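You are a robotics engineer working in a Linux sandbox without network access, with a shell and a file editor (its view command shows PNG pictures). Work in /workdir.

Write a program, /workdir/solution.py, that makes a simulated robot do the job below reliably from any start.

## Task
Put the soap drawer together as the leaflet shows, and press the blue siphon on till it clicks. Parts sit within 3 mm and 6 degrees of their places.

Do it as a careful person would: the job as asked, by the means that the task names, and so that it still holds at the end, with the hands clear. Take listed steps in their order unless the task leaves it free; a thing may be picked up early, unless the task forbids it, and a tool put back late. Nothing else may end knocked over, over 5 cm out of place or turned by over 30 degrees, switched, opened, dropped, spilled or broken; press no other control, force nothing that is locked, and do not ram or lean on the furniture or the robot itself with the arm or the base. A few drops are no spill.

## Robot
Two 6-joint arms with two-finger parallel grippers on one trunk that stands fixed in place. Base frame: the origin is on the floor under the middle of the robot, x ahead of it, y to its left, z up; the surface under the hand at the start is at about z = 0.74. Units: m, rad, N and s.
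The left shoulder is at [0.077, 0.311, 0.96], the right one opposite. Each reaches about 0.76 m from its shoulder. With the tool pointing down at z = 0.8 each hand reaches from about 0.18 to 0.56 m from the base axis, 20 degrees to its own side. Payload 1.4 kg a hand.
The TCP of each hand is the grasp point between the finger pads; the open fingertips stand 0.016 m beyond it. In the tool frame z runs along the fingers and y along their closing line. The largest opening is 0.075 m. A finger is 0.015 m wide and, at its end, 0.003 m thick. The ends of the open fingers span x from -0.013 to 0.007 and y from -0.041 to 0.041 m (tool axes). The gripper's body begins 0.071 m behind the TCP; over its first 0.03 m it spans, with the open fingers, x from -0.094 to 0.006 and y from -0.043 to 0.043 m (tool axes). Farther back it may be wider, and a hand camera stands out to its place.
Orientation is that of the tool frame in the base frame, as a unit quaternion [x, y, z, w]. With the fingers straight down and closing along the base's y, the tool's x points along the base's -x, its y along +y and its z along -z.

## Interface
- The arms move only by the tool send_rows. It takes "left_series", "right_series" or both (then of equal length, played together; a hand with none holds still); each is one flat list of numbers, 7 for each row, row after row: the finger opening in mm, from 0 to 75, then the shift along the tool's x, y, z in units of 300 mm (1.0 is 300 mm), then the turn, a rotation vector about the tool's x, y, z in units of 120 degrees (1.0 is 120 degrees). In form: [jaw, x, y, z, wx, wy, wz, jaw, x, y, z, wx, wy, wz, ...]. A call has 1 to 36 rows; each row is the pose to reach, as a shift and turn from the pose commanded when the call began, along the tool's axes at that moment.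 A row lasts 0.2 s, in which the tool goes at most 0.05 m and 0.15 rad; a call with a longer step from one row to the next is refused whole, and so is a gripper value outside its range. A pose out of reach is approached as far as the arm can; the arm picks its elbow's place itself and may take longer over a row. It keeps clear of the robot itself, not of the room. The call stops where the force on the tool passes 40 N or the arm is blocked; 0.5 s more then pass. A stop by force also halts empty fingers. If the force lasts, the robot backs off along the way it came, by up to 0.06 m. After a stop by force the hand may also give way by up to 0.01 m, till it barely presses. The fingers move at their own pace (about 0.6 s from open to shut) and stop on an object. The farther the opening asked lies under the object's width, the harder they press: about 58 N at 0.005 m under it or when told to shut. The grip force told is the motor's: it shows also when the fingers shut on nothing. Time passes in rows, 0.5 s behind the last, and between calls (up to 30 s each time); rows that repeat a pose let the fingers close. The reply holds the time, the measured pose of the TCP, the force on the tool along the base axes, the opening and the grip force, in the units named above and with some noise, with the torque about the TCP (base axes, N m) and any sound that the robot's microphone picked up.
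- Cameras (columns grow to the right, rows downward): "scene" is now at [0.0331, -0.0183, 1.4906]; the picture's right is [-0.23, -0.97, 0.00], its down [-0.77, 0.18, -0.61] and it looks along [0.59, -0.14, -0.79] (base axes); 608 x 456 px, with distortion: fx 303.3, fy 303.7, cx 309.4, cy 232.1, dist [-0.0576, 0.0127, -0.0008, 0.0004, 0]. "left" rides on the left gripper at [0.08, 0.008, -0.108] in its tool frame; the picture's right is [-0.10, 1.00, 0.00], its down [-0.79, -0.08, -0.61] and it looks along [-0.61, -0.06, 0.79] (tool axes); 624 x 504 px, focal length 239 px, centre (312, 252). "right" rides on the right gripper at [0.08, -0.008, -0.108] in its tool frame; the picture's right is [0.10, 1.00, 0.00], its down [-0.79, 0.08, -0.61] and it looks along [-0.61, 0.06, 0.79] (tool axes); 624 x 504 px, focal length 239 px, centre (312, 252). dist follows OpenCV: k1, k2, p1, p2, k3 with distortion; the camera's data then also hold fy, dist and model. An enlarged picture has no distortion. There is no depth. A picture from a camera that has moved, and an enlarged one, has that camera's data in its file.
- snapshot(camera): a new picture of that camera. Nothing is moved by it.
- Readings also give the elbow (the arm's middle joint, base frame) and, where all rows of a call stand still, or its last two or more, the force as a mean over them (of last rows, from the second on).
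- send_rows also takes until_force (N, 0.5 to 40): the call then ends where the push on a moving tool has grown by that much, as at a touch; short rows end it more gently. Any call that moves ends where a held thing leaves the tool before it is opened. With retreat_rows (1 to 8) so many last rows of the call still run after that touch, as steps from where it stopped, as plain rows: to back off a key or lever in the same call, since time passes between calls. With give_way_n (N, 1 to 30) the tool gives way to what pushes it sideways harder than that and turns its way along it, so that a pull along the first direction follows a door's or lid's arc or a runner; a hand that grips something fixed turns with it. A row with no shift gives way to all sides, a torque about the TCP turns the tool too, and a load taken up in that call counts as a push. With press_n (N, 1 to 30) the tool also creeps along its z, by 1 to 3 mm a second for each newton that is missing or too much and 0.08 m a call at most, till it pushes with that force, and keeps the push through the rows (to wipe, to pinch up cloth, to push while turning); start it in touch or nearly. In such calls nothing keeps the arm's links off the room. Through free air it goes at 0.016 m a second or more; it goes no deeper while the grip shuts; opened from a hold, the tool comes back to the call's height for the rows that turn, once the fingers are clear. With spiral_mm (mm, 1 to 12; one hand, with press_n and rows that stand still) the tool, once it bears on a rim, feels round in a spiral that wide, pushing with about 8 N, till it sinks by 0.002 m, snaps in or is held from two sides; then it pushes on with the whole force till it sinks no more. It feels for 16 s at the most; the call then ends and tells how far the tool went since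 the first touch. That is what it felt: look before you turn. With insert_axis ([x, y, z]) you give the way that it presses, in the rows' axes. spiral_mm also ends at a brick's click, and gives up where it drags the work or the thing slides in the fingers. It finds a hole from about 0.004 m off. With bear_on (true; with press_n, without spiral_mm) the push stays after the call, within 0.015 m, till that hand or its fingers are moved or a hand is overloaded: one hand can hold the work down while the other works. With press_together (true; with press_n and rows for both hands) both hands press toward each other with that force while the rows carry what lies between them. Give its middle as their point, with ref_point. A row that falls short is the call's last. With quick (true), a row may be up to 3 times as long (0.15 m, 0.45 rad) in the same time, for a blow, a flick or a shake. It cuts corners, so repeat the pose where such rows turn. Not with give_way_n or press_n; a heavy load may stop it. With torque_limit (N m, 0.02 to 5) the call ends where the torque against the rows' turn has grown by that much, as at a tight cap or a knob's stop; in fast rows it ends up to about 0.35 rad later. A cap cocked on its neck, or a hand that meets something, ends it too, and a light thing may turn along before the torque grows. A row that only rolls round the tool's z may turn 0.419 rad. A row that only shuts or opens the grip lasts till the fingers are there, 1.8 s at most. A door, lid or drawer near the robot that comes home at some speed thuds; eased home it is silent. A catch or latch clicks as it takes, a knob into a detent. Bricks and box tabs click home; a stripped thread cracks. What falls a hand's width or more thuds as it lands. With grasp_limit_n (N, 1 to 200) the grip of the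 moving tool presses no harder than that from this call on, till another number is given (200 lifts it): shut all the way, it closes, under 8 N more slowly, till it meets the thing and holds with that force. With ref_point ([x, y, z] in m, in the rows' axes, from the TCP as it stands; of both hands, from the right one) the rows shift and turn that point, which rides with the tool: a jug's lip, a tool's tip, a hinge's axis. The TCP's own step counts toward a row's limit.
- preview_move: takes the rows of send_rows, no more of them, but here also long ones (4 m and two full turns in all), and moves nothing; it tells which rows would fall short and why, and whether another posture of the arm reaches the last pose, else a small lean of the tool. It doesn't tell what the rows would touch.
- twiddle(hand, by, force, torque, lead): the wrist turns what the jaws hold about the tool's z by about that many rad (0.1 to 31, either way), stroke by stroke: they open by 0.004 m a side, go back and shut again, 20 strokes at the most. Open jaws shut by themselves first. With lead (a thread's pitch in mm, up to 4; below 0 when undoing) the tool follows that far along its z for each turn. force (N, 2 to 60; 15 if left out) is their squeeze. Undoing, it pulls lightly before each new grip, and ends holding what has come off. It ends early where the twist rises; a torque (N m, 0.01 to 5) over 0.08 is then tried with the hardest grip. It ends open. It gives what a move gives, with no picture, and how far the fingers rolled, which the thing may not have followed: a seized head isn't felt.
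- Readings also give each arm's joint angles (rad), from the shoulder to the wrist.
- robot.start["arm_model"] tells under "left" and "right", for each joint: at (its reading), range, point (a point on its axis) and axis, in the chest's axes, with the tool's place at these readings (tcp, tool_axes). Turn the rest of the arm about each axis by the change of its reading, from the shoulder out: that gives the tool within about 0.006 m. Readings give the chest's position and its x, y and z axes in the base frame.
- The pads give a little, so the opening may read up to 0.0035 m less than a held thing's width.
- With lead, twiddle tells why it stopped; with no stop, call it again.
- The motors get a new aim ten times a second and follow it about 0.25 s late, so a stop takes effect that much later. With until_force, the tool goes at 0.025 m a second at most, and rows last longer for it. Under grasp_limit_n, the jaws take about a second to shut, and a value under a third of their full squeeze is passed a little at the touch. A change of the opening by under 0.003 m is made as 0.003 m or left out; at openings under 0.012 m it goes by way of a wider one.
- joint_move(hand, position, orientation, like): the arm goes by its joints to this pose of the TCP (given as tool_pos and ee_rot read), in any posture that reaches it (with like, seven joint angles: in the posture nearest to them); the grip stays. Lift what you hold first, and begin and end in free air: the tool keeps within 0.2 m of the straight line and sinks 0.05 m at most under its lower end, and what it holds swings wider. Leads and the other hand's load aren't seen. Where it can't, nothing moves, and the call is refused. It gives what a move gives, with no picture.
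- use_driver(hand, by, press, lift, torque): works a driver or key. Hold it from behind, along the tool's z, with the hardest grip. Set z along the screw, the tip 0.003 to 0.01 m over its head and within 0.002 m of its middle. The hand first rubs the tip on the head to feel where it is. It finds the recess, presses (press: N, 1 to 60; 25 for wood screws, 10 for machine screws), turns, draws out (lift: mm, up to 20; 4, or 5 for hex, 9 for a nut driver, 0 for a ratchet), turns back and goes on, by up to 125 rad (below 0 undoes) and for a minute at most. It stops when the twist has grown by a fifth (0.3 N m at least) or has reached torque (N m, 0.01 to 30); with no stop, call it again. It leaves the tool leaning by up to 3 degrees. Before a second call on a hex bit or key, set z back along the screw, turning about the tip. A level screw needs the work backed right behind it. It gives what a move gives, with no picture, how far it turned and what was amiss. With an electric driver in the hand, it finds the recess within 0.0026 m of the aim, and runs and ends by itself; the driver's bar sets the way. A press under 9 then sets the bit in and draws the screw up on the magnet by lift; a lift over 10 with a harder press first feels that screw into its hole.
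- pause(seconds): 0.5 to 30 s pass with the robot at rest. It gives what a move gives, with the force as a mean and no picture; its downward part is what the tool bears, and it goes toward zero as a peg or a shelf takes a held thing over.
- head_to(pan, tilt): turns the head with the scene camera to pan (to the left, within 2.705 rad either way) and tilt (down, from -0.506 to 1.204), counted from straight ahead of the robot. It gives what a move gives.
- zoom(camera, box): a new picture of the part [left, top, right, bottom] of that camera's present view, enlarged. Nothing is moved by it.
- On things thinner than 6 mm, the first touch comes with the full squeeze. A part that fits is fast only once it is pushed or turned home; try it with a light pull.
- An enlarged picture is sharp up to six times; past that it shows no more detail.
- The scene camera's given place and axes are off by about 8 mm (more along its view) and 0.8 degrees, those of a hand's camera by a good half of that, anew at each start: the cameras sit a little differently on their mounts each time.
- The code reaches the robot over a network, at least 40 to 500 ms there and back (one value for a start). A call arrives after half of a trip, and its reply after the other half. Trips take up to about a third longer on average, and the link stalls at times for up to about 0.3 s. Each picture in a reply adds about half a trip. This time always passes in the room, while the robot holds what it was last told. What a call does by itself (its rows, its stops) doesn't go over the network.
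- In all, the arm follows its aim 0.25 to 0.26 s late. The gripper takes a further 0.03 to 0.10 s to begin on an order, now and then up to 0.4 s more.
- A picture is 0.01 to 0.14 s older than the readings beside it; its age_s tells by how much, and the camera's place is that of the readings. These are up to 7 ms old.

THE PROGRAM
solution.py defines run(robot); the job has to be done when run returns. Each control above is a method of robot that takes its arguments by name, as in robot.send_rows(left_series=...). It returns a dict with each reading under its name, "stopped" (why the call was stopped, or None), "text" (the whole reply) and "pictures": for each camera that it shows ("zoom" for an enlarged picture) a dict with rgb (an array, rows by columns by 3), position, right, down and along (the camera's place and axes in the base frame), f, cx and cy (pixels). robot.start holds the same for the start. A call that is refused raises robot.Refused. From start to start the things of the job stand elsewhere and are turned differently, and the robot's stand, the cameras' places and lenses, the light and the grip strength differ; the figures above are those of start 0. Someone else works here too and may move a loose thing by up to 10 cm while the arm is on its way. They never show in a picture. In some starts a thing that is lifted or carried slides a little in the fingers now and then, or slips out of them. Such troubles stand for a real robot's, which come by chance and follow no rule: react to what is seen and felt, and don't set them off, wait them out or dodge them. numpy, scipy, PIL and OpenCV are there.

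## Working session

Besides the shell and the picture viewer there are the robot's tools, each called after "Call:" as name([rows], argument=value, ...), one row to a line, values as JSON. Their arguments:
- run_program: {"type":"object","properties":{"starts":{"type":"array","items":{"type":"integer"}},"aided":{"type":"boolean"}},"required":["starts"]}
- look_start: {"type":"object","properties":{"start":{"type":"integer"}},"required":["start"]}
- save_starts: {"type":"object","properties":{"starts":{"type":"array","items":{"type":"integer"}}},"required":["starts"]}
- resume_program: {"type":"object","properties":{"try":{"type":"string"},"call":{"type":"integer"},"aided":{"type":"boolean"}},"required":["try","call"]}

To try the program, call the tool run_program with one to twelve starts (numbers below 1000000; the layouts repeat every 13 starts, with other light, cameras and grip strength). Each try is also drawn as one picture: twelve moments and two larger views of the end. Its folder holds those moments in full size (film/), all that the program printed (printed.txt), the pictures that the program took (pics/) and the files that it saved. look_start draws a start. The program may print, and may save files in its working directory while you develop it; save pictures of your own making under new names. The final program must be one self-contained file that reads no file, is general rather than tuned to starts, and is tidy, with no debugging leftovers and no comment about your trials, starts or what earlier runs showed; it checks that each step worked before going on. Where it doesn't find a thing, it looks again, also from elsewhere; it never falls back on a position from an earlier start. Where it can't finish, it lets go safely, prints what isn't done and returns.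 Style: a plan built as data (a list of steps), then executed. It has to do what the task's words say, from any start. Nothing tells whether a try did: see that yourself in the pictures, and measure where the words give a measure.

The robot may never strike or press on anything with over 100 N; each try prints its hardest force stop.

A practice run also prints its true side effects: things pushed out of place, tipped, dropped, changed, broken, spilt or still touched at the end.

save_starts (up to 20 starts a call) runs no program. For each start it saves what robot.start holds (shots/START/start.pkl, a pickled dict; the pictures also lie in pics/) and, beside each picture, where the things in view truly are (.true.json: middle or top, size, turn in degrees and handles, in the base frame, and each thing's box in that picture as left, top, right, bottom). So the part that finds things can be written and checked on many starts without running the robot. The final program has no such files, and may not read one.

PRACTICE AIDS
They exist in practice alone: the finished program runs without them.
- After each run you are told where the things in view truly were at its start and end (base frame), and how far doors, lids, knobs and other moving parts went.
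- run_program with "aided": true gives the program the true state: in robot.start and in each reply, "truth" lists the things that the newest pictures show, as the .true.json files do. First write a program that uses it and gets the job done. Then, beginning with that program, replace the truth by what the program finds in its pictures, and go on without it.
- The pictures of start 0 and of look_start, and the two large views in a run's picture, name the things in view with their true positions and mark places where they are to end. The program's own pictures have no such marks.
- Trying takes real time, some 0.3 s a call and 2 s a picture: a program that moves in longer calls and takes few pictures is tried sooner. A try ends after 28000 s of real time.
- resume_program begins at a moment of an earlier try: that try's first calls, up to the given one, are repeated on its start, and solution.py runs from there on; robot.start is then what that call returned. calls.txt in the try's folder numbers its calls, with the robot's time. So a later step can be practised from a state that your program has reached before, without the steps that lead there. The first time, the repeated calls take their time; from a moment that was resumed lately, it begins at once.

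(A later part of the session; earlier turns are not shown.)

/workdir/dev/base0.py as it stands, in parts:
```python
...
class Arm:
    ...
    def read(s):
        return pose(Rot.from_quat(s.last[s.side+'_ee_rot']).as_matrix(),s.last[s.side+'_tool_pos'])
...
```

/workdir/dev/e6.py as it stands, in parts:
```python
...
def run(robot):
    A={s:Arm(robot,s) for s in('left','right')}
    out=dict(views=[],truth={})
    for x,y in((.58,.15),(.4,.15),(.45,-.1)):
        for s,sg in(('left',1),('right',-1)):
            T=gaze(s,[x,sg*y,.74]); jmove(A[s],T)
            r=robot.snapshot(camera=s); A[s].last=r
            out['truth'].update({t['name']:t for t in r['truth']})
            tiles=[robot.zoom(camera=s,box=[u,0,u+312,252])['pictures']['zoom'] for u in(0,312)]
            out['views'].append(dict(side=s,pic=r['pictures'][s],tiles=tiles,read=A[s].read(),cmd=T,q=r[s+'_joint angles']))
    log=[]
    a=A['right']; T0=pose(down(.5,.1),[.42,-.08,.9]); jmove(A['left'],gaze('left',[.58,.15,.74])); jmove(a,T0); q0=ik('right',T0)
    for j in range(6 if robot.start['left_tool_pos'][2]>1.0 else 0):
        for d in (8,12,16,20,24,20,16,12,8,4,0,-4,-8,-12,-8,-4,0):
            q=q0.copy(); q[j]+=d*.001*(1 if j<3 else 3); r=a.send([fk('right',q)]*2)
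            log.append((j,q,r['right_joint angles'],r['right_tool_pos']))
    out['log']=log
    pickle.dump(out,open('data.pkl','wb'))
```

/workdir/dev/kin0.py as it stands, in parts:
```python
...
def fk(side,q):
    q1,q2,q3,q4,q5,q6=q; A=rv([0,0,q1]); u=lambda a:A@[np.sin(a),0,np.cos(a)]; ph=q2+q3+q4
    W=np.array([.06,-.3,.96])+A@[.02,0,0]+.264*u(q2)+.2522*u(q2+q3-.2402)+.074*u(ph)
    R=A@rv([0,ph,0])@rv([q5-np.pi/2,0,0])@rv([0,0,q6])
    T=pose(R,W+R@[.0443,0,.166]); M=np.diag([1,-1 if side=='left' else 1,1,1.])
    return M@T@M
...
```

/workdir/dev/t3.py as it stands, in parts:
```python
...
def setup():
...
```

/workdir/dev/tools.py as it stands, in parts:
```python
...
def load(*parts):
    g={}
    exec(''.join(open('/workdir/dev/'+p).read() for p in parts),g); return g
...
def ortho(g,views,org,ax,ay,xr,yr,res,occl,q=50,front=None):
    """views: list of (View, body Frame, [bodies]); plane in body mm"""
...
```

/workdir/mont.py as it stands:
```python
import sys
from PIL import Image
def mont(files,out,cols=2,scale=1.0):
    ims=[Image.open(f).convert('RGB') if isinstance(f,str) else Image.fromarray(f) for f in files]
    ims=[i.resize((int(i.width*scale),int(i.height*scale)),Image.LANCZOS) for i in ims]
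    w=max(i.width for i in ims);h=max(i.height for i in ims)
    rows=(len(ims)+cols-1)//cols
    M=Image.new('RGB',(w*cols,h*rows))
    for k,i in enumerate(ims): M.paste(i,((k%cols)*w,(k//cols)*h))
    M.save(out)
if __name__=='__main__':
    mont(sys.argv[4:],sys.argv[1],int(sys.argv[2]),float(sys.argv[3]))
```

Call:
run_program(starts=[26,27,28,29,30,31,32,33,34,35,36,37], aided=true)

```text
start 26: the program crashed; ended at 7 s after 5 calls; force stops 0; side effects: none; picture: runs/011_start26/film.png
truly, at the start (base frame, m): soap drawer tray middle [0.547, 0.024, 0.767], turned 6.0 degrees; liquid gauge middle [0.497, -0.138, 0.785], turned -105.0 degrees; drawer divider middle [0.482, -0.197, 0.785], turned -105.0 degrees; softener cover middle [0.56, 0.213, 0.752], turned -48.0 degrees; drawer front middle [0.448, 0.189, 0.779], turned 1.0 degrees; siphon middle [0.371, -0.315, 0.749], turned 98.0 degrees; slotted block middle [0.49, -0.166, 0.753], turned -105.0 degrees
truly, at the end (base frame, m): soap drawer tray middle [0.547, 0.024, 0.767], turned 6.0 degrees; liquid gauge middle [0.497, -0.138, 0.785], turned -105.0 degrees; drawer divider middle [0.482, -0.197, 0.785], turned -105.0 degrees; softener cover middle [0.56, 0.213, 0.752], turned -48.0 degrees; drawer front middle [0.448, 0.189, 0.779], turned 1.0 degrees; siphon middle [0.371, -0.315, 0.749], turned 98.0 degrees; slotted block middle [0.49, -0.166, 0.753], turned -105.0 degrees
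Traceback (most recent call last):
  File "solution.py", line 85, in run
    out['views'].append(dict(side=s,pic=r['pictures'][s],tiles=tiles,read=A[s].read(),cmd=T,q=r[s+'_joint angles']))
                                                                          ~~~~~~~~~^^
  File "solution.py", line 15, in read
    return pose(Rot.from_quat(s.last[s.side+'_ee_rot']).as_matrix(),s.last[s.side+'_tool_pos'])
                              ~~~~~~^^^^^^^^^^^^^^^^^^
KeyError: 'left_ee_rot'

start 27: the program crashed; ended at 7 s after 5 calls; force stops 0; side effects: none; picture: runs/011_start27/film.png
truly, at the start (base frame, m): soap drawer tray middle [0.482, -0.038, 0.767], turned 158.0 degrees; liquid gauge middle [0.535, -0.213, 0.785], turned -113.0 degrees; drawer divider middle [0.511, -0.269, 0.785], turned -113.0 degrees; softener cover middle [0.488, 0.288, 0.752], turned 137.0 degrees; drawer front middle [0.725, 0.198, 0.779], turned 4.0 degrees; siphon middle [0.631, 0.125, 0.749], turned 93.0 degrees; slotted block middle [0.524, -0.24, 0.753], turned -113.0 degrees
truly, at the end (base frame, m): soap drawer tray middle [0.482, -0.038, 0.767], turned 158.0 degrees; liquid gauge middle [0.535, -0.213, 0.785], turned -113.0 degrees; drawer divider middle [0.511, -0.269, 0.785], turned -113.0 degrees; softener cover middle [0.488, 0.288, 0.752], turned 137.0 degrees; drawer front middle [0.725, 0.198, 0.779], turned 4.0 degrees; siphon middle [0.631, 0.125, 0.749], turned 93.0 degrees; slotted block middle [0.524, -0.24, 0.753], turned -113.0 degrees
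Traceback (most recent call last):
  File "solution.py", line 85, in run
    out['views'].append(dict(side=s,pic=r['pictures'][s],tiles=tiles,read=A[s].read(),cmd=T,q=r[s+'_joint angles']))
                                                                          ~~~~~~~~~^^
  File "solution.py", line 15, in read
    return pose(Rot.from_quat(s.last[s.side+'_ee_rot']).as_matrix(),s.last[s.side+'_tool_pos'])
                              ~~~~~~^^^^^^^^^^^^^^^^^^
KeyError: 'left_ee_rot'

start 28: the program crashed; ended at 7 s after 5 calls; force stops 0; side effects: none; picture: runs/011_start28/film.png
truly, at the start (base frame, m): soap drawer tray middle [0.471, -0.019, 0.767], turned -168.0 degrees; liquid gauge middle [0.499, -0.246, 0.785], turned -108.0 degrees; drawer divider middle [0.481, -0.303, 0.785], turned -108.0 degrees; softener cover middle [0.508, 0.193, 0.752], turned 99.0 degrees; drawer front middle [0.638, 0.162, 0.779], turned -133.0 degrees; siphon middle [0.635, -0.165, 0.749], turned 35.0 degrees; slotted block middle [0.49, -0.273, 0.753], turned -108.0 degrees
truly, at the end (base frame, m): soap drawer tray middle [0.471, -0.019, 0.767], turned -168.0 degrees; liquid gauge middle [0.499, -0.246, 0.785], turned -108.0 degrees; drawer divider middle [0.481, -0.303, 0.785], turned -108.0 degrees; softener cover middle [0.508, 0.193, 0.752], turned 99.0 degrees; drawer front middle [0.638, 0.162, 0.779], turned -133.0 degrees; siphon middle [0.635, -0.165, 0.749], turned 35.0 degrees; slotted block middle [0.49, -0.273, 0.753], turned -108.0 degrees
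Traceback (most recent call last):
  File "solution.py", line 85, in run
    out['views'].append(dict(side=s,pic=r['pictures'][s],tiles=tiles,read=A[s].read(),cmd=T,q=r[s+'_joint angles']))
                                                                          ~~~~~~~~~^^
  File "solution.py", line 15, in read
    return pose(Rot.from_quat(s.last[s.side+'_ee_rot']).as_matrix(),s.last[s.side+'_tool_pos'])
                              ~~~~~~^^^^^^^^^^^^^^^^^^
KeyError: 'left_ee_rot'

start 29: the program crashed; ended at 5 s after 5 calls; force stops 0; side effects: none; picture: runs/011_start29/film.png
truly, at the start (base frame, m): soap drawer tray middle [0.388, -0.025, 0.767], turned 2.0 degrees; liquid gauge middle [0.558, -0.199, 0.785], turned -56.0 degrees; drawer divider middle [0.591, -0.249, 0.785], turned -56.0 degrees; softener cover middle [0.477, 0.161, 0.752], turned -1.0 degrees; drawer front middle [0.53, 0.313, 0.779], turned 64.0 degrees; siphon middle [0.494, -0.344, 0.749], turned -136.0 degrees
truly, at the end (base frame, m): soap drawer tray middle [0.388, -0.025, 0.767], turned 2.0 degrees; liquid gauge middle [0.558, -0.199, 0.785], turned -56.0 degrees; drawer divider middle [0.591, -0.249, 0.785], turned -56.0 degrees; softener cover middle [0.477, 0.161, 0.752], turned -1.0 degrees; drawer front middle [0.53, 0.313, 0.779], turned 64.0 degrees; siphon middle [0.494, -0.344, 0.749], turned -136.0 degrees
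Traceback (most recent call last):
  File "solution.py", line 85, in run
    out['views'].append(dict(side=s,pic=r['pictures'][s],tiles=tiles,read=A[s].read(),cmd=T,q=r[s+'_joint angles']))
                                                                          ~~~~~~~~~^^
  File "solution.py", line 15, in read
    return pose(Rot.from_quat(s.last[s.side+'_ee_rot']).as_matrix(),s.last[s.side+'_tool_pos'])
                              ~~~~~~^^^^^^^^^^^^^^^^^^
KeyError: 'left_ee_rot'

start 30: the program crashed; ended at 5 s after 5 calls; force stops 0; side effects: none; picture: runs/011_start30/film.png
truly, at the start (base frame, m): soap drawer tray middle [0.55, 0.09, 0.767], turned -132.0 degrees; liquid gauge middle [0.445, -0.133, 0.785], turned -65.0 degrees; drawer divider middle [0.471, -0.187, 0.785], turned -65.0 degrees; softener cover middle [0.34, 0.254, 0.752], turned 148.0 degrees; drawer front middle [0.58, 0.353, 0.779], turned 90.0 degrees; siphon middle [0.287, 0.061, 0.749], turned -56.0 degrees; slotted block middle [0.458, -0.159, 0.753], turned -65.0 degrees
truly, at the end (base frame, m): soap drawer tray middle [0.55, 0.09, 0.767], turned -132.0 degrees; liquid gauge middle [0.445, -0.133, 0.785], turned -65.0 degrees; drawer divider middle [0.471, -0.187, 0.785], turned -65.0 degrees; softener cover middle [0.34, 0.254, 0.752], turned 148.0 degrees; drawer front middle [0.58, 0.353, 0.779], turned 90.0 degrees; siphon middle [0.287, 0.061, 0.749], turned -56.0 degrees; slotted block middle [0.458, -0.159, 0.753], turned -65.0 degrees
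Traceback (most recent call last):
  File "solution.py", line 85, in run
    out['views'].append(dict(side=s,pic=r['pictures'][s],tiles=tiles,read=A[s].read(),cmd=T,q=r[s+'_joint angles']))
                                                                          ~~~~~~~~~^^
  File "solution.py", line 15, in read
    return pose(Rot.from_quat(s.last[s.side+'_ee_rot']).as_matrix(),s.last[s.side+'_tool_pos'])
                              ~~~~~~^^^^^^^^^^^^^^^^^^
KeyError: 'left_ee_rot'

start 31: the program crashed; ended at 6 s after 5 calls; force stops 0; side effects: none; picture: runs/011_start31/film.png
truly, at the start (base frame, m): soap drawer tray middle [0.644, 0.073, 0.767], turned -116.0 degrees; liquid gauge middle [0.548, -0.144, 0.785], turned -103.0 degrees; drawer divider middle [0.535, -0.203, 0.785], turned -103.0 degrees; softener cover middle [0.493, 0.388, 0.752], turned -12.0 degrees; drawer front middle [0.452, 0.232, 0.779], turned 22.0 degrees; siphon middle [0.404, -0.129, 0.749], turned 0.0 degrees; slotted block middle [0.542, -0.172, 0.753], turned -103.0 degrees
truly, at the end (base frame, m): soap drawer tray middle [0.644, 0.073, 0.767], turned -116.0 degrees; liquid gauge middle [0.548, -0.144, 0.785], turned -103.0 degrees; drawer divider middle [0.535, -0.203, 0.785], turned -103.0 degrees; softener cover middle [0.493, 0.388, 0.752], turned -12.0 degrees; drawer front middle [0.452, 0.232, 0.779], turned 22.0 degrees; siphon middle [0.404, -0.129, 0.749], turned 0.0 degrees; slotted block middle [0.542, -0.172, 0.753], turned -103.0 degrees
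Traceback (most recent call last):
  File "solution.py", line 85, in run
    out['views'].append(dict(side=s,pic=r['pictures'][s],tiles=tiles,read=A[s].read(),cmd=T,q=r[s+'_joint angles']))
                                                                          ~~~~~~~~~^^
  File "solution.py", line 15, in read
    return pose(Rot.from_quat(s.last[s.side+'_ee_rot']).as_matrix(),s.last[s.side+'_tool_pos'])
                              ~~~~~~^^^^^^^^^^^^^^^^^^
KeyError: 'left_ee_rot'

start 32: the program crashed; ended at 6 s after 5 calls; force stops 0; side effects: none; picture: runs/011_start32/film.png
truly, at the start (base frame, m): soap drawer tray middle [0.458, -0.087, 0.767], turned 164.0 degrees; liquid gauge middle [0.457, -0.29, 0.785], turned -83.0 degrees; drawer divider middle [0.464, -0.35, 0.785], turned -83.0 degrees; softener cover middle [0.449, 0.218, 0.752], turned 112.0 degrees; drawer front middle [0.6, 0.121, 0.779], turned -152.0 degrees; siphon middle [0.613, -0.34, 0.749], turned -45.0 degrees; slotted block middle [0.46, -0.319, 0.753], turned -83.0 degrees
truly, at the end (base frame, m): soap drawer tray middle [0.458, -0.087, 0.767], turned 164.0 degrees; liquid gauge middle [0.457, -0.29, 0.785], turned -83.0 degrees; drawer divider middle [0.464, -0.35, 0.785], turned -83.0 degrees; softener cover middle [0.449, 0.218, 0.752], turned 112.0 degrees; drawer front middle [0.6, 0.121, 0.779], turned -152.0 degrees; siphon middle [0.613, -0.34, 0.749], turned -45.0 degrees; slotted block middle [0.46, -0.319, 0.753], turned -83.0 degrees
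Traceback (most recent call last):
  File "solution.py", line 85, in run
    out['views'].append(dict(side=s,pic=r['pictures'][s],tiles=tiles,read=A[s].read(),cmd=T,q=r[s+'_joint angles']))
                                                                          ~~~~~~~~~^^
  File "solution.py", line 15, in read
    return pose(Rot.from_quat(s.last[s.side+'_ee_rot']).as_matrix(),s.last[s.side+'_tool_pos'])
                              ~~~~~~^^^^^^^^^^^^^^^^^^
KeyError: 'left_ee_rot'

start 33: the program crashed; ended at 7 s after 5 calls; force stops 0; side effects: none; picture: runs/011_start33/film.png
truly, at the start (base frame, m): soap drawer tray middle [0.606, -0.003, 0.767], turned -127.0 degrees; liquid gauge middle [0.406, -0.197, 0.785], turned -63.0 degrees; drawer divider middle [0.433, -0.251, 0.785], turned -63.0 degrees; softener cover middle [0.357, 0.236, 0.752], turned 39.0 degrees; drawer front middle [0.432, 0.088, 0.779], turned 168.0 degrees; siphon middle [0.585, -0.313, 0.749], turned 166.0 degrees; slotted block middle [0.418, -0.223, 0.753], turned -63.0 degrees
truly, at the end (base frame, m): soap drawer tray middle [0.606, -0.003, 0.767], turned -127.0 degrees; liquid gauge middle [0.406, -0.197, 0.785], turned -63.0 degrees; drawer divider middle [0.433, -0.251, 0.785], turned -63.0 degrees; softener cover middle [0.357, 0.236, 0.752], turned 39.0 degrees; drawer front middle [0.432, 0.088, 0.779], turned 168.0 degrees; siphon middle [0.585, -0.313, 0.749], turned 166.0 degrees; slotted block middle [0.418, -0.223, 0.753], turned -63.0 degrees
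Traceback (most recent call last):
  File "solution.py", line 85, in run
    out['views'].append(dict(side=s,pic=r['pictures'][s],tiles=tiles,read=A[s].read(),cmd=T,q=r[s+'_joint angles']))
                                                                          ~~~~~~~~~^^
  File "solution.py", line 15, in read
    return pose(Rot.from_quat(s.last[s.side+'_ee_rot']).as_matrix(),s.last[s.side+'_tool_pos'])
                              ~~~~~~^^^^^^^^^^^^^^^^^^
KeyError: 'left_ee_rot'

start 34: the program crashed; ended at 5 s after 5 calls; force stops 0; side effects: none; picture: runs/011_start34/film.png
truly, at the start (base frame, m): soap drawer tray middle [0.49, 0.127, 0.767], turned -86.0 degrees; liquid gauge middle [0.457, -0.083, 0.785], turned -92.0 degrees; drawer divider middle [0.455, -0.143, 0.785], turned -92.0 degrees; softener cover middle [0.333, 0.365, 0.752], turned 157.0 degrees; drawer front middle [0.624, 0.036, 0.779], turned 19.0 degrees; siphon middle [0.318, 0.124, 0.749], turned 133.0 degrees; slotted block middle [0.456, -0.112, 0.753], turned -92.0 degrees
truly, at the end (base frame, m): soap drawer tray middle [0.49, 0.127, 0.767], turned -86.0 degrees; liquid gauge middle [0.457, -0.083, 0.785], turned -92.0 degrees; drawer divider middle [0.455, -0.143, 0.785], turned -92.0 degrees; softener cover middle [0.333, 0.365, 0.752], turned 157.0 degrees; drawer front middle [0.624, 0.036, 0.779], turned 19.0 degrees; siphon middle [0.318, 0.124, 0.749], turned 133.0 degrees; slotted block middle [0.456, -0.112, 0.753], turned -92.0 degrees
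Traceback (most recent call last):
  File "solution.py", line 85, in run
    out['views'].append(dict(side=s,pic=r['pictures'][s],tiles=tiles,read=A[s].read(),cmd=T,q=r[s+'_joint angles']))
                                                                          ~~~~~~~~~^^
  File "solution.py", line 15, in read
    return pose(Rot.from_quat(s.last[s.side+'_ee_rot']).as_matrix(),s.last[s.side+'_tool_pos'])
                              ~~~~~~^^^^^^^^^^^^^^^^^^
KeyError: 'left_ee_rot'

start 35: the program crashed; ended at 6 s after 5 calls; force stops 0; side effects: none; picture: runs/011_start35/film.png
truly, at the start (base frame, m): soap drawer tray middle [0.42, -0.024, 0.767], turned -131.0 degrees; liquid gauge middle [0.447, -0.244, 0.785], turned -52.0 degrees; drawer divider middle [0.485, -0.291, 0.785], turned -52.0 degrees; softener cover middle [0.422, 0.175, 0.752], turned 174.0 degrees; drawer front middle [0.631, 0.287, 0.779], turned 94.0 degrees; siphon middle [0.681, -0.123, 0.749], turned 157.0 degrees; slotted block middle [0.465, -0.266, 0.753], turned -52.0 degrees
truly, at the end (base frame, m): soap drawer tray middle [0.42, -0.024, 0.767], turned -131.0 degrees; liquid gauge middle [0.447, -0.244, 0.785], turned -52.0 degrees; drawer divider middle [0.485, -0.291, 0.785], turned -52.0 degrees; softener cover middle [0.422, 0.175, 0.752], turned 174.0 degrees; drawer front middle [0.631, 0.287, 0.779], turned 94.0 degrees; siphon middle [0.681, -0.123, 0.749], turned 157.0 degrees; slotted block middle [0.465, -0.266, 0.753], turned -52.0 degrees
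Traceback (most recent call last):
  File "solution.py", line 85, in run
    out['views'].append(dict(side=s,pic=r['pictures'][s],tiles=tiles,read=A[s].read(),cmd=T,q=r[s+'_joint angles']))
                                                                          ~~~~~~~~~^^
  File "solution.py", line 15, in read
    return pose(Rot.from_quat(s.last[s.side+'_ee_rot']).as_matrix(),s.last[s.side+'_tool_pos'])
                              ~~~~~~^^^^^^^^^^^^^^^^^^
KeyError: 'left_ee_rot'

start 36: the program crashed; ended at 6 s after 5 calls; force stops 0; side effects: none; picture: runs/011_start36/film.png
truly, at the start (base frame, m): soap drawer tray middle [0.599, -0.033, 0.767], turned 68.0 degrees; liquid gauge middle [0.422, -0.277, 0.785], turned -112.0 degrees; drawer divider middle [0.4, -0.333, 0.785], turned -112.0 degrees; softener cover middle [0.411, -0.003, 0.752], turned -61.0 degrees; drawer front middle [0.543, 0.212, 0.779], turned 53.0 degrees; siphon middle [0.649, -0.245, 0.749], turned -23.0 degrees; slotted block middle [0.412, -0.303, 0.753], turned -112.0 degrees
truly, at the end (base frame, m): soap drawer tray middle [0.599, -0.033, 0.767], turned 68.0 degrees; liquid gauge middle [0.422, -0.277, 0.785], turned -112.0 degrees; drawer divider middle [0.4, -0.333, 0.785], turned -112.0 degrees; softener cover middle [0.411, -0.003, 0.752], turned -61.0 degrees; drawer front middle [0.543, 0.212, 0.779], turned 53.0 degrees; siphon middle [0.649, -0.245, 0.749], turned -23.0 degrees; slotted block middle [0.412, -0.303, 0.753], turned -112.0 degrees
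Traceback (most recent call last):
  File "solution.py", line 85, in run
    out['views'].append(dict(side=s,pic=r['pictures'][s],tiles=tiles,read=A[s].read(),cmd=T,q=r[s+'_joint angles']))
                                                                          ~~~~~~~~~^^
  File "solution.py", line 15, in read
    return pose(Rot.from_quat(s.last[s.side+'_ee_rot']).as_matrix(),s.last[s.side+'_tool_pos'])
                              ~~~~~~^^^^^^^^^^^^^^^^^^
KeyError: 'left_ee_rot'

start 37: the program crashed; ended at 7 s after 5 calls; force stops 0; side effects: none; picture: runs/011_start37/film.png
truly, at the start (base frame, m): soap drawer tray middle [0.633, 0.101, 0.767], turned -78.0 degrees; liquid gauge middle [0.53, -0.188, 0.785], turned -117.0 degrees; drawer divider middle [0.502, -0.242, 0.785], turned -117.0 degrees; softener cover middle [0.47, 0.247, 0.752], turned -127.0 degrees; drawer front middle [0.433, 0.083, 0.779], turned -59.0 degrees; siphon middle [0.431, -0.047, 0.749], turned 179.0 degrees; slotted block middle [0.517, -0.214, 0.753], turned -117.0 degrees
truly, at the end (base frame, m): soap drawer tray middle [0.633, 0.101, 0.767], turned -78.0 degrees; liquid gauge middle [0.53, -0.188, 0.785], turned -117.0 degrees; drawer divider middle [0.502, -0.242, 0.785], turned -117.0 degrees; softener cover middle [0.47, 0.247, 0.752], turned -127.0 degrees; drawer front middle [0.433, 0.083, 0.779], turned -59.0 degrees; siphon middle [0.431, -0.047, 0.749], turned 179.0 degrees; slotted block middle [0.517, -0.214, 0.753], turned -117.0 degrees
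Traceback (most recent call last):
  File "solution.py", line 85, in run
    out['views'].append(dict(side=s,pic=r['pictures'][s],tiles=tiles,read=A[s].read(),cmd=T,q=r[s+'_joint angles']))
                                                                          ~~~~~~~~~^^
  File "solution.py", line 15, in read
    return pose(Rot.from_quat(s.last[s.side+'_ee_rot']).as_matrix(),s.last[s.side+'_tool_pos'])
                              ~~~~~~^^^^^^^^^^^^^^^^^^
KeyError: 'left_ee_rot'
```

```bash
cd /workdir/dev; sed -i "s/r=robot.snapshot(camera=s); A\[s\].last=r/r=robot.snapshot(camera=s)/; s/q=r\[s+'_joint angles'\]))/q=A[s].last[s+'_joint angles']))/; s/6 if robot.start\['left_tool_pos'\]\[2\]>1.0 else 0/6/" e6.py; cat base0.py kin0.py e6.py > ../solution.py
```

```text
(no output)
```

Call:
run_program(starts=[38], aided=true)

```text
start 38: the program ran to its end; ended at 158 s after 132 calls; force stops 0; side effects: none; picture: runs/012_start38/film.png
truly, at the start (base frame, m): soap drawer tray middle [0.439, 0.01, 0.767], turned 43.0 degrees; liquid gauge middle [0.452, -0.221, 0.785], turned -54.0 degrees; drawer divider middle [0.488, -0.27, 0.785], turned -54.0 degrees; softener cover middle [0.258, 0.237, 0.752], turned -127.0 degrees; drawer front middle [0.574, 0.31, 0.779], turned 101.0 degrees; siphon middle [0.409, -0.366, 0.749], turned -26.0 degrees; slotted block middle [0.469, -0.244, 0.753], turned -54.0 degrees
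truly, at the end (base frame, m): soap drawer tray middle [0.439, 0.01, 0.767], turned 43.0 degrees; liquid gauge middle [0.452, -0.221, 0.785], turned -54.0 degrees; drawer divider middle [0.488, -0.27, 0.785], turned -54.0 degrees; softener cover middle [0.258, 0.237, 0.752], turned -127.0 degrees; drawer front middle [0.574, 0.31, 0.779], turned 101.0 degrees; siphon middle [0.409, -0.366, 0.749], turned -26.0 degrees; slotted block middle [0.469, -0.244, 0.753], turned -54.0 degrees; soap drawer leaflet middle [0.823, 0.096, 0.873], turned -88.0 degrees
```

```bash
cd /workdir/dev; cat > t9.py <<'E'
from tools import *
D=pickle.load(open('../runs/012_start38/data.pkl','rb'))
ims=[np.hstack([t['rgb'] for t in v['tiles']]) for v in D['views']]
mont(ims,'/tmp/a.png',2,.65)
print([(t['f'],t['cx'],t['cy'],t['rgb'].shape) for t in D['views'][0]['tiles']])
for j in range(6):
    L=[x for x in D['log'] if x[0]==j]; c=np.array([x[1][j] for x in L]); r=np.array([np.delete(x[2],2)[j] for x in L])
    print(j,'cmd',((c-c[-1])*1e3).round().astype(int).tolist()); print('  read',((r-c[-1])*1e3).round().astype(int).tolist())
print(np.array([np.delete(x[2],2)-x[1] for x in D['log']])[::17]*1e3)
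E
python t9.py
```

```text
[(478.1, 624.0, 504.0, (504, 624, 3)), (478.1, 0.0, 504.0, (504, 624, 3))]
0 cmd [8, 12, 16, 20, 24, 20, 16, 12, 8, 4, 0, -4, -8, -12, -8, -4, 0]
  read [7, 13, 14, 18, 23, 19, 18, 13, 9, 6, 2, -1, -5, -10, -7, -3, 0]
1 cmd [8, 12, 16, 20, 24, 20, 16, 12, 8, 4, 0, -4, -8, -12, -8, -4, 0]
  read [8, 7, 8, 8, 15, 17, 17, 12, 5, 7, 7, -9, -9, -7, -9, -7, -6]
2 cmd [8, 12, 16, 20, 24, 20, 16, 12, 8, 4, 0, -4, -8, -12, -8, -4, 0]
  read [3, 17, 19, 28, 28, 21, 17, 3, 7, 5, 3, -2, -14, -20, -4, 7, 5]
3 cmd [24, 36, 48, 60, 72, 60, 48, 36, 24, 12, 0, -12, -24, -36, -24, -12, 0]
  read [15, 29, 41, 53, 57, 65, 50, 38, 31, 17, 8, -4, -15, -39, -27, -13, -6]
4 cmd [24, 36, 48, 60, 72, 60, 48, 36, 24, 12, 0, -12, -24, -36, -24, -12, 0]
  read [20, 36, 43, 53, 69, 69, 55, 43, 32, 20, 8, -4, -20, -27, -27, -16, -6]
5 cmd [24, 36, 48, 60, 72, 60, 48, 36, 24, 12, 0, -12, -24, -36, -24, -12, 0]
  read [21, 32, 44, 56, 67, 60, 56, 39, 25, 20, 2, -10, -21, -35, -29, -17, -3]
[[-0.5789 -6.9441 12.0723 -5.824  -2.3451 -3.3515]
 [ 2.4211  0.0559 -1.9277  1.176   2.6549 -0.3515]
 [ 2.4211  0.0559 -4.9277  4.176   2.6549 -0.3515]
 [ 0.4211 -5.9441 15.0723 -8.824   0.6549 -0.3515]
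 [ 0.4211  0.0559  0.0723 -0.824  -4.3451 -0.3515]
 [ 0.4211 -3.9441 14.0723 -7.824  -2.3451 -3.3515]]
```

View /tmp/a.png

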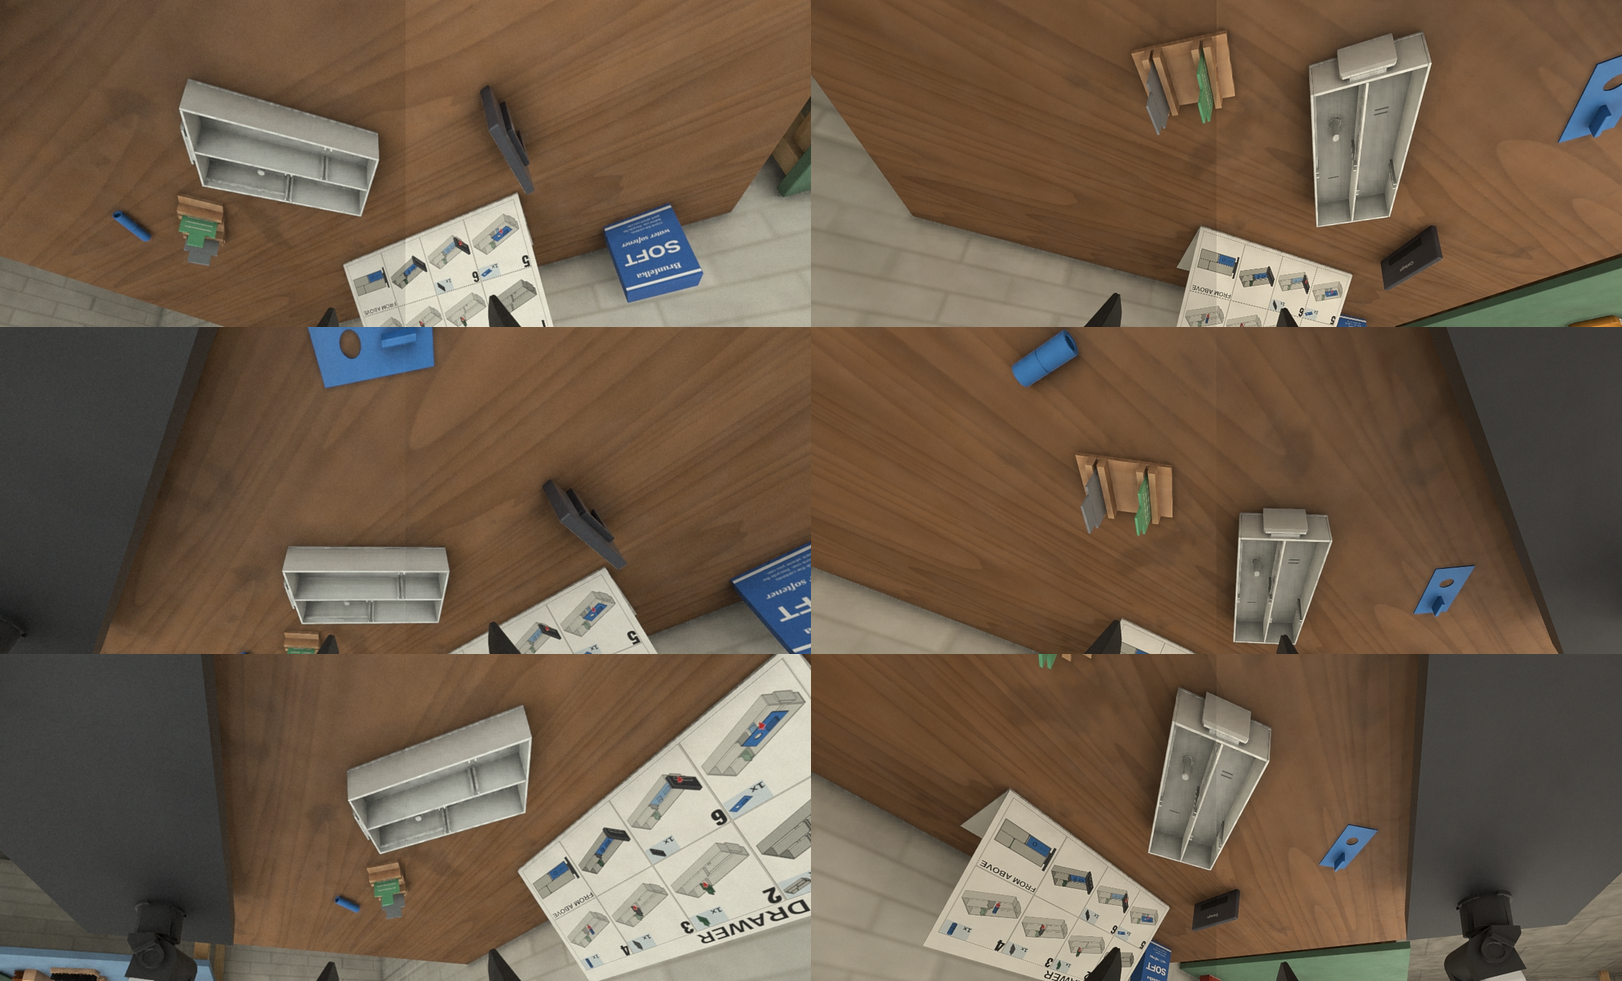

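```bash
cd /workdir/dev; cat > t9.py <<'E'
from tools import *
exec(open('base0.py').read()+open('kin0.py').read())
D=pickle.load(open('../runs/012_start38/data.pkl','rb'))
for j in (0,1,2,4):
    L=[x for x in D['log'] if x[0]==j]; e=np.array([x[3]-fk('right',x[1])[:3,3] for x in L])*1e3
    for k in range(3): print(j,'xyz'[k],' '.join('%4.1f'%v for v in e[:,k]))
print(D['truth']['soap drawer leaflet'])
import json
seen=set()
for s in list(range(13))+list(range(26,84)):
    for f in glob.glob(f'../shots/{s}/pics/000_scene.true.json'):
        J=json.load(open(f)); J=J if isinstance(J,list) else J.get('things',J)
        for t in J:
            if ('leaflet' in t['name'] or 'box' in t['name'] or 'soft' in t['name'] and 'cover' not in t['name']) and (s%13,t['name']) not in seen and t['centre'][1]<.7:
                seen.add((s%13,t['name'])); print(s%13,t['name'],t['centre'],t['size'],t['yaw'])
E
python t9.py | sort -n -s -k1,1 | cut -c1-170
```

```text
0 x -0.5 -0.0 -0.7 -0.3  0.2 -0.0  0.1  0.8  0.7  0.1 -0.4 -0.5 -0.9 -0.9 -0.5 -0.1  0.2
0 y -0.3 -0.2 -1.1 -0.9 -0.4  0.4  1.0  0.8  0.9  0.5  0.5  0.3  0.9  0.1  0.1  0.4  0.1
0 z -0.5  0.1 -1.2 -1.2 -0.6 -0.4  0.3  0.1  0.5  0.0 -0.4 -0.7 -0.7 -1.1 -1.0  0.0  0.0
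1 x  0.0 -1.1 -0.9 -1.2 -1.4 -1.2 -0.4 -1.3 -1.2 -0.3  0.1 -1.1 -0.9  0.3 -1.1 -1.2 -0.1
1 y  0.5 -0.2  0.1 -0.2 -0.3 -0.5 -0.1  0.1 -0.4  0.3  0.3 -0.5 -0.5  0.0 -0.0 -0.4  0.4
1 z -0.1 -0.6  0.6  0.4 -0.2 -1.0 -0.9 -1.8 -2.0 -1.6 -1.6 -1.0 -2.3 -1.2 -0.7 -1.0  1.0
2 x  0.4 -1.0 -0.5 -1.2 -0.3  0.1 -0.5 -0.2 -0.3 -1.0 -0.5 -0.4  0.1  0.0 -1.6 -1.6 -0.6
2 y  1.1  0.0  0.4 -0.2  0.4  0.5  0.3  0.8 -0.4  0.0 -0.1 -0.2  0.5  0.4 -0.3 -0.0  0.5
2 z  0.8 -0.5 -0.4 -0.6  0.2 -0.3 -0.4  0.7 -0.9 -1.7 -1.5 -1.4  0.5  0.2 -1.6 -1.8 -0.4
4 x -0.2 -1.3 -0.1  0.2  0.0  0.3  1.1  0.3 -0.1  1.3  0.5  0.7 -0.2  0.2  0.1 -1.0 -1.1
4 y  1.0  0.5  0.8  1.2  1.3  0.7  0.1  0.0 -1.1  0.1 -0.3 -0.3 -0.8 -0.2  0.4 -0.0  0.9
4 z  0.4 -1.9 -0.9 -0.3  0.3 -0.0  0.1 -0.3 -2.1 -0.6 -1.1 -1.2 -2.5 -1.4 -1.3 -2.0 -1.2Traceback (most recent call last):
  File "/workdir/dev/t9.py", line 7, in <module>
    print(D['truth']['soap drawer leaflet'])
          ~~~~~~~~~~^^^^^^^^^^^^^^^^^^^^^^^
KeyError: 'soap drawer leaflet'
```

```bash
cd /workdir/dev; cat > t9.py <<'E'
import json,glob
seen=set()
for s in list(range(13))+list(range(26,84)):
    for f in glob.glob(f'../shots/{s}/pics/000_*.true.json'):
        J=json.load(open(f)); J=J if isinstance(J,list) else J.get('things',J)
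        for t in J:
            if t['name'] not in('soap drawer tray','liquid gauge','drawer divider','softener cover','drawer front','siphon','slotted block') and (s%13,t['name']) not in seen and t.get('centre',[0,0])[1]<.7:
                seen.add((s%13,t['name'])); print(s%13,{k:v for k,v in t.items() if k!='box'})
E
python t9.py | sort -n -s -k1,1 | cut -c1-200 | head -40; grep -ho "soap drawer leaflet[^;]*" -r ../runs/*/printed.txt | sort | uniq | head
sed -i "s/for j in range(6):/for j in range(0):/; s/    out\['log'\]=log/    out['log']=[robot.pause(seconds=.5)['right_tool_pos'] for k in range(4)]/" e6.py; cat base0.py kin0.py e6.py > ../solution.py
```

```text
(no output)
```

Call:
run_program(starts=[26,27,28,29,30,31,32,33,34,35,36,37], aided=true)

```text
start 26: the program ran to its end; ended at 44 s after 34 calls; force stops 0; side effects: none; picture: runs/013_start26/film.png
truly, at the start (base frame, m): soap drawer tray middle [0.547, 0.024, 0.767], turned 6.0 degrees; liquid gauge middle [0.497, -0.138, 0.785], turned -105.0 degrees; drawer divider middle [0.482, -0.197, 0.785], turned -105.0 degrees; softener cover middle [0.56, 0.213, 0.752], turned -48.0 degrees; drawer front middle [0.448, 0.189, 0.779], turned 1.0 degrees; siphon middle [0.371, -0.315, 0.749], turned 98.0 degrees; slotted block middle [0.49, -0.166, 0.753], turned -105.0 degrees
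truly, at the end (base frame, m): soap drawer tray middle [0.547, 0.024, 0.767], turned 6.0 degrees; liquid gauge middle [0.497, -0.138, 0.785], turned -105.0 degrees; drawer divider middle [0.482, -0.197, 0.785], turned -105.0 degrees; softener cover middle [0.56, 0.213, 0.752], turned -48.0 degrees; drawer front middle [0.448, 0.189, 0.779], turned 1.0 degrees; siphon middle [0.371, -0.315, 0.749], turned 98.0 degrees; slotted block middle [0.49, -0.166, 0.753], turned -105.0 degrees

start 27: the program ran to its end; ended at 50 s after 34 calls; force stops 0; side effects: none; picture: runs/013_start27/film.png
truly, at the start (base frame, m): soap drawer tray middle [0.482, -0.038, 0.767], turned 158.0 degrees; liquid gauge middle [0.535, -0.213, 0.785], turned -113.0 degrees; drawer divider middle [0.511, -0.269, 0.785], turned -113.0 degrees; softener cover middle [0.488, 0.288, 0.752], turned 137.0 degrees; drawer front middle [0.725, 0.198, 0.779], turned 4.0 degrees; siphon middle [0.631, 0.125, 0.749], turned 93.0 degrees; slotted block middle [0.524, -0.24, 0.753], turned -113.0 degrees
truly, at the end (base frame, m): soap drawer tray middle [0.482, -0.038, 0.767], turned 158.0 degrees; liquid gauge middle [0.535, -0.213, 0.785], turned -113.0 degrees; drawer divider middle [0.511, -0.269, 0.785], turned -113.0 degrees; softener cover middle [0.488, 0.288, 0.752], turned 137.0 degrees; drawer front middle [0.725, 0.198, 0.779], turned 4.0 degrees; siphon middle [0.631, 0.125, 0.749], turned 93.0 degrees; slotted block middle [0.524, -0.24, 0.753], turned -113.0 degrees

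start 28: the program ran to its end; ended at 51 s after 34 calls; force stops 0; side effects: none; picture: runs/013_start28/film.png
truly, at the start (base frame, m): soap drawer tray middle [0.471, -0.019, 0.767], turned -168.0 degrees; liquid gauge middle [0.499, -0.246, 0.785], turned -108.0 degrees; drawer divider middle [0.481, -0.303, 0.785], turned -108.0 degrees; softener cover middle [0.508, 0.193, 0.752], turned 99.0 degrees; drawer front middle [0.638, 0.162, 0.779], turned -133.0 degrees; siphon middle [0.635, -0.165, 0.749], turned 35.0 degrees; slotted block middle [0.49, -0.273, 0.753], turned -108.0 degrees
truly, at the end (base frame, m): soap drawer tray middle [0.471, -0.019, 0.767], turned -168.0 degrees; liquid gauge middle [0.499, -0.246, 0.785], turned -108.0 degrees; drawer divider middle [0.481, -0.303, 0.785], turned -108.0 degrees; softener cover middle [0.508, 0.193, 0.752], turned 99.0 degrees; drawer front middle [0.638, 0.162, 0.779], turned -133.0 degrees; siphon middle [0.635, -0.165, 0.749], turned 35.0 degrees; slotted block middle [0.49, -0.273, 0.753], turned -108.0 degrees

start 29: the program ran to its end; ended at 36 s after 34 calls; force stops 0; side effects: none; picture: runs/013_start29/film.png
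truly, at the start (base frame, m): soap drawer tray middle [0.388, -0.025, 0.767], turned 2.0 degrees; liquid gauge middle [0.558, -0.199, 0.785], turned -56.0 degrees; drawer divider middle [0.591, -0.249, 0.785], turned -56.0 degrees; softener cover middle [0.477, 0.161, 0.752], turned -1.0 degrees; drawer front middle [0.53, 0.313, 0.779], turned 64.0 degrees; siphon middle [0.494, -0.344, 0.749], turned -136.0 degrees
truly, at the end (base frame, m): soap drawer tray middle [0.388, -0.025, 0.767], turned 2.0 degrees; liquid gauge middle [0.558, -0.199, 0.785], turned -56.0 degrees; drawer divider middle [0.591, -0.249, 0.785], turned -56.0 degrees; softener cover middle [0.477, 0.161, 0.752], turned -1.0 degrees; drawer front middle [0.53, 0.313, 0.779], turned 64.0 degrees; siphon middle [0.494, -0.344, 0.749], turned -136.0 degrees; slotted block middle [0.574, -0.223, 0.753], turned -56.0 degrees; soap drawer leaflet middle [0.835, -0.129, 0.873], turned -109.0 degrees

start 30: the program ran to its end; ended at 37 s after 34 calls; force stops 0; side effects: none; picture: runs/013_start30/film.png
truly, at the start (base frame, m): soap drawer tray middle [0.55, 0.09, 0.767], turned -132.0 degrees; liquid gauge middle [0.445, -0.133, 0.785], turned -65.0 degrees; drawer divider middle [0.471, -0.187, 0.785], turned -65.0 degrees; softener cover middle [0.34, 0.254, 0.752], turned 148.0 degrees; drawer front middle [0.58, 0.353, 0.779], turned 90.0 degrees; siphon middle [0.287, 0.061, 0.749], turned -56.0 degrees; slotted block middle [0.458, -0.159, 0.753], turned -65.0 degrees
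truly, at the end (base frame, m): soap drawer tray middle [0.55, 0.09, 0.767], turned -132.0 degrees; liquid gauge middle [0.445, -0.133, 0.785], turned -65.0 degrees; drawer divider middle [0.471, -0.187, 0.785], turned -65.0 degrees; softener cover middle [0.34, 0.254, 0.752], turned 148.0 degrees; drawer front middle [0.58, 0.353, 0.779], turned 90.0 degrees; siphon middle [0.287, 0.061, 0.749], turned -56.0 degrees; slotted block middle [0.458, -0.159, 0.753], turned -65.0 degrees

start 31: the program ran to its end; ended at 37 s after 34 calls; force stops 0; side effects: none; picture: runs/013_start31/film.png
truly, at the start (base frame, m): soap drawer tray middle [0.644, 0.073, 0.767], turned -116.0 degrees; liquid gauge middle [0.548, -0.144, 0.785], turned -103.0 degrees; drawer divider middle [0.535, -0.203, 0.785], turned -103.0 degrees; softener cover middle [0.493, 0.388, 0.752], turned -12.0 degrees; drawer front middle [0.452, 0.232, 0.779], turned 22.0 degrees; siphon middle [0.404, -0.129, 0.749], turned 0.0 degrees; slotted block middle [0.542, -0.172, 0.753], turned -103.0 degrees
truly, at the end (base frame, m): soap drawer tray middle [0.644, 0.073, 0.767], turned -116.0 degrees; liquid gauge middle [0.548, -0.144, 0.785], turned -103.0 degrees; drawer divider middle [0.535, -0.203, 0.785], turned -103.0 degrees; softener cover middle [0.493, 0.388, 0.752], turned -12.0 degrees; drawer front middle [0.452, 0.232, 0.779], turned 22.0 degrees; siphon middle [0.404, -0.129, 0.749], turned 0.0 degrees; slotted block middle [0.542, -0.172, 0.753], turned -103.0 degrees

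start 32: the program ran to its end; ended at 38 s after 34 calls; force stops 0; side effects: none; picture: runs/013_start32/film.png
truly, at the start (base frame, m): soap drawer tray middle [0.458, -0.087, 0.767], turned 164.0 degrees; liquid gauge middle [0.457, -0.29, 0.785], turned -83.0 degrees; drawer divider middle [0.464, -0.35, 0.785], turned -83.0 degrees; softener cover middle [0.449, 0.218, 0.752], turned 112.0 degrees; drawer front middle [0.6, 0.121, 0.779], turned -152.0 degrees; siphon middle [0.613, -0.34, 0.749], turned -45.0 degrees; slotted block middle [0.46, -0.319, 0.753], turned -83.0 degrees
truly, at the end (base frame, m): soap drawer tray middle [0.458, -0.087, 0.767], turned 164.0 degrees; liquid gauge middle [0.457, -0.29, 0.785], turned -83.0 degrees; drawer divider middle [0.464, -0.35, 0.785], turned -83.0 degrees; softener cover middle [0.449, 0.218, 0.752], turned 112.0 degrees; drawer front middle [0.6, 0.121, 0.779], turned -152.0 degrees; siphon middle [0.613, -0.34, 0.749], turned -45.0 degrees; slotted block middle [0.46, -0.319, 0.753], turned -83.0 degrees

start 33: the program ran to its end; ended at 43 s after 34 calls; force stops 0; side effects: none; picture: runs/013_start33/film.png
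truly, at the start (base frame, m): soap drawer tray middle [0.606, -0.003, 0.767], turned -127.0 degrees; liquid gauge middle [0.406, -0.197, 0.785], turned -63.0 degrees; drawer divider middle [0.433, -0.251, 0.785], turned -63.0 degrees; softener cover middle [0.357, 0.236, 0.752], turned 39.0 degrees; drawer front middle [0.432, 0.088, 0.779], turned 168.0 degrees; siphon middle [0.585, -0.313, 0.749], turned 166.0 degrees; slotted block middle [0.418, -0.223, 0.753], turned -63.0 degrees
truly, at the end (base frame, m): soap drawer tray middle [0.606, -0.003, 0.767], turned -127.0 degrees; liquid gauge middle [0.406, -0.197, 0.785], turned -63.0 degrees; drawer divider middle [0.433, -0.251, 0.785], turned -63.0 degrees; softener cover middle [0.357, 0.236, 0.752], turned 39.0 degrees; drawer front middle [0.432, 0.088, 0.779], turned 168.0 degrees; siphon middle [0.585, -0.313, 0.749], turned 166.0 degrees; slotted block middle [0.418, -0.223, 0.753], turned -63.0 degrees

start 34: the program ran to its end; ended at 38 s after 34 calls; force stops 0; side effects: none; picture: runs/013_start34/film.png
truly, at the start (base frame, m): soap drawer tray middle [0.49, 0.127, 0.767], turned -86.0 degrees; liquid gauge middle [0.457, -0.083, 0.785], turned -92.0 degrees; drawer divider middle [0.455, -0.143, 0.785], turned -92.0 degrees; softener cover middle [0.333, 0.365, 0.752], turned 157.0 degrees; drawer front middle [0.624, 0.036, 0.779], turned 19.0 degrees; siphon middle [0.318, 0.124, 0.749], turned 133.0 degrees; slotted block middle [0.456, -0.112, 0.753], turned -92.0 degrees
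truly, at the end (base frame, m): soap drawer tray middle [0.49, 0.127, 0.767], turned -86.0 degrees; liquid gauge middle [0.457, -0.083, 0.785], turned -92.0 degrees; drawer divider middle [0.455, -0.143, 0.785], turned -92.0 degrees; softener cover middle [0.333, 0.365, 0.752], turned 157.0 degrees; drawer front middle [0.624, 0.036, 0.779], turned 19.0 degrees; siphon middle [0.318, 0.124, 0.749], turned 133.0 degrees; slotted block middle [0.456, -0.112, 0.753], turned -92.0 degrees

start 35: the program ran to its end; ended at 42 s after 34 calls; force stops 0; side effects: none; picture: runs/013_start35/film.png
truly, at the start (base frame, m): soap drawer tray middle [0.42, -0.024, 0.767], turned -131.0 degrees; liquid gauge middle [0.447, -0.244, 0.785], turned -52.0 degrees; drawer divider middle [0.485, -0.291, 0.785], turned -52.0 degrees; softener cover middle [0.422, 0.175, 0.752], turned 174.0 degrees; drawer front middle [0.631, 0.287, 0.779], turned 94.0 degrees; siphon middle [0.681, -0.123, 0.749], turned 157.0 degrees; slotted block middle [0.465, -0.266, 0.753], turned -52.0 degrees
truly, at the end (base frame, m): soap drawer tray middle [0.42, -0.024, 0.767], turned -131.0 degrees; liquid gauge middle [0.447, -0.244, 0.785], turned -52.0 degrees; drawer divider middle [0.485, -0.291, 0.785], turned -52.0 degrees; softener cover middle [0.422, 0.175, 0.752], turned 174.0 degrees; drawer front middle [0.631, 0.287, 0.779], turned 94.0 degrees; siphon middle [0.681, -0.123, 0.749], turned 157.0 degrees; slotted block middle [0.465, -0.266, 0.753], turned -52.0 degrees

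start 36: the program ran to its end; ended at 40 s after 34 calls; force stops 0; side effects: none; picture: runs/013_start36/film.png
truly, at the start (base frame, m): soap drawer tray middle [0.599, -0.033, 0.767], turned 68.0 degrees; liquid gauge middle [0.422, -0.277, 0.785], turned -112.0 degrees; drawer divider middle [0.4, -0.333, 0.785], turned -112.0 degrees; softener cover middle [0.411, -0.003, 0.752], turned -61.0 degrees; drawer front middle [0.543, 0.212, 0.779], turned 53.0 degrees; siphon middle [0.649, -0.245, 0.749], turned -23.0 degrees; slotted block middle [0.412, -0.303, 0.753], turned -112.0 degrees
truly, at the end (base frame, m): soap drawer tray middle [0.599, -0.033, 0.767], turned 68.0 degrees; liquid gauge middle [0.422, -0.277, 0.785], turned -112.0 degrees; drawer divider middle [0.4, -0.333, 0.785], turned -112.0 degrees; softener cover middle [0.411, -0.003, 0.752], turned -61.0 degrees; drawer front middle [0.543, 0.212, 0.779], turned 53.0 degrees; siphon middle [0.649, -0.245, 0.749], turned -23.0 degrees; slotted block middle [0.412, -0.303, 0.753], turned -112.0 degrees; soap drawer leaflet middle [0.868, -0.111, 0.873], turned -98.0 degrees

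start 37: the program ran to its end; ended at 48 s after 34 calls; force stops 0; side effects: none; picture: runs/013_start37/film.png
truly, at the start (base frame, m): soap drawer tray middle [0.633, 0.101, 0.767], turned -78.0 degrees; liquid gauge middle [0.53, -0.188, 0.785], turned -117.0 degrees; drawer divider middle [0.502, -0.242, 0.785], turned -117.0 degrees; softener cover middle [0.47, 0.247, 0.752], turned -127.0 degrees; drawer front middle [0.433, 0.083, 0.779], turned -59.0 degrees; siphon middle [0.431, -0.047, 0.749], turned 179.0 degrees; slotted block middle [0.517, -0.214, 0.753], turned -117.0 degrees
truly, at the end (base frame, m): soap drawer tray middle [0.633, 0.101, 0.767], turned -78.0 degrees; liquid gauge middle [0.53, -0.188, 0.785], turned -117.0 degrees; drawer divider middle [0.502, -0.242, 0.785], turned -117.0 degrees; softener cover middle [0.47, 0.247, 0.752], turned -127.0 degrees; drawer front middle [0.433, 0.083, 0.779], turned -59.0 degrees; siphon middle [0.431, -0.047, 0.749], turned 179.0 degrees; slotted block middle [0.517, -0.214, 0.753], turned -117.0 degrees
```

```bash
cd /workdir/dev; cat > t10.py <<'E'
exec(open('t3.py').read().split("if __name__")[0])
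V=setup()
L=[(x['v'],x['b'],x['al']) for x in V if x['b'].name=='front']
a=ortho(g,L,(-7,0,0),(0,-1,0),(0,0,1),(-76,76),(-2,82),.2,.006,front=np.array([-1,0,0]))
b=ortho(g,L,(14.8,0,0),(0,1,0),(0,0,1),(-76,76),(-2,82),.2,.006,front=np.array([1,0,0]))
L=[(x['v'],x['b'],x['al']) for x in V if x['b'].name=='siphon']
c=ortho(g,L,(0,0,0),(0,1,0),(-1,0,0),(-12,12),(-12,12),.06,.006,front=np.array([0,0,-1]))
d=ortho(g,L,(0,0,68),(0,1,0),(-1,0,0),(-12,12),(-12,12),.06,.006,front=np.array([0,0,1]))
cv2.imwrite('/tmp/a.png',np.vstack([np.hstack([a,np.pad(c,((0,20),(0,0),(0,0)))]),np.hstack([b,np.pad(d,((0,20),(0,0),(0,0)))])])[...,::-1])
print([pickle.load(open(f'../runs/013_start{s}/data.pkl','rb'))['log'] for s in (26,27)])
print(pickle.load(open(f'../runs/013_start29/data.pkl','rb'))['truth'].keys())
E
python t10.py | tail -3
```

```text
9 {'tray': 0.92, 'block': 0.75, 'gauge': 0.92, 'divider': 0.66, 'cover': 0.92, 'front': 0.84, 'siphon': 0.89}
[[[0.4207, -0.0792, 0.9008], [0.4208, -0.0791, 0.9008], [0.4208, -0.0791, 0.9008], [0.4208, -0.0791, 0.9008]], [[0.4187, -0.0809, 0.9008], [0.4188, -0.0811, 0.9009], [0.4188, -0.0811, 0.9009], [0.4188, -0.0811, 0.9009]]]
dict_keys(['soap drawer tray', 'liquid gauge', 'drawer divider', 'softener cover', 'drawer front', 'siphon', 'slotted block'])
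```

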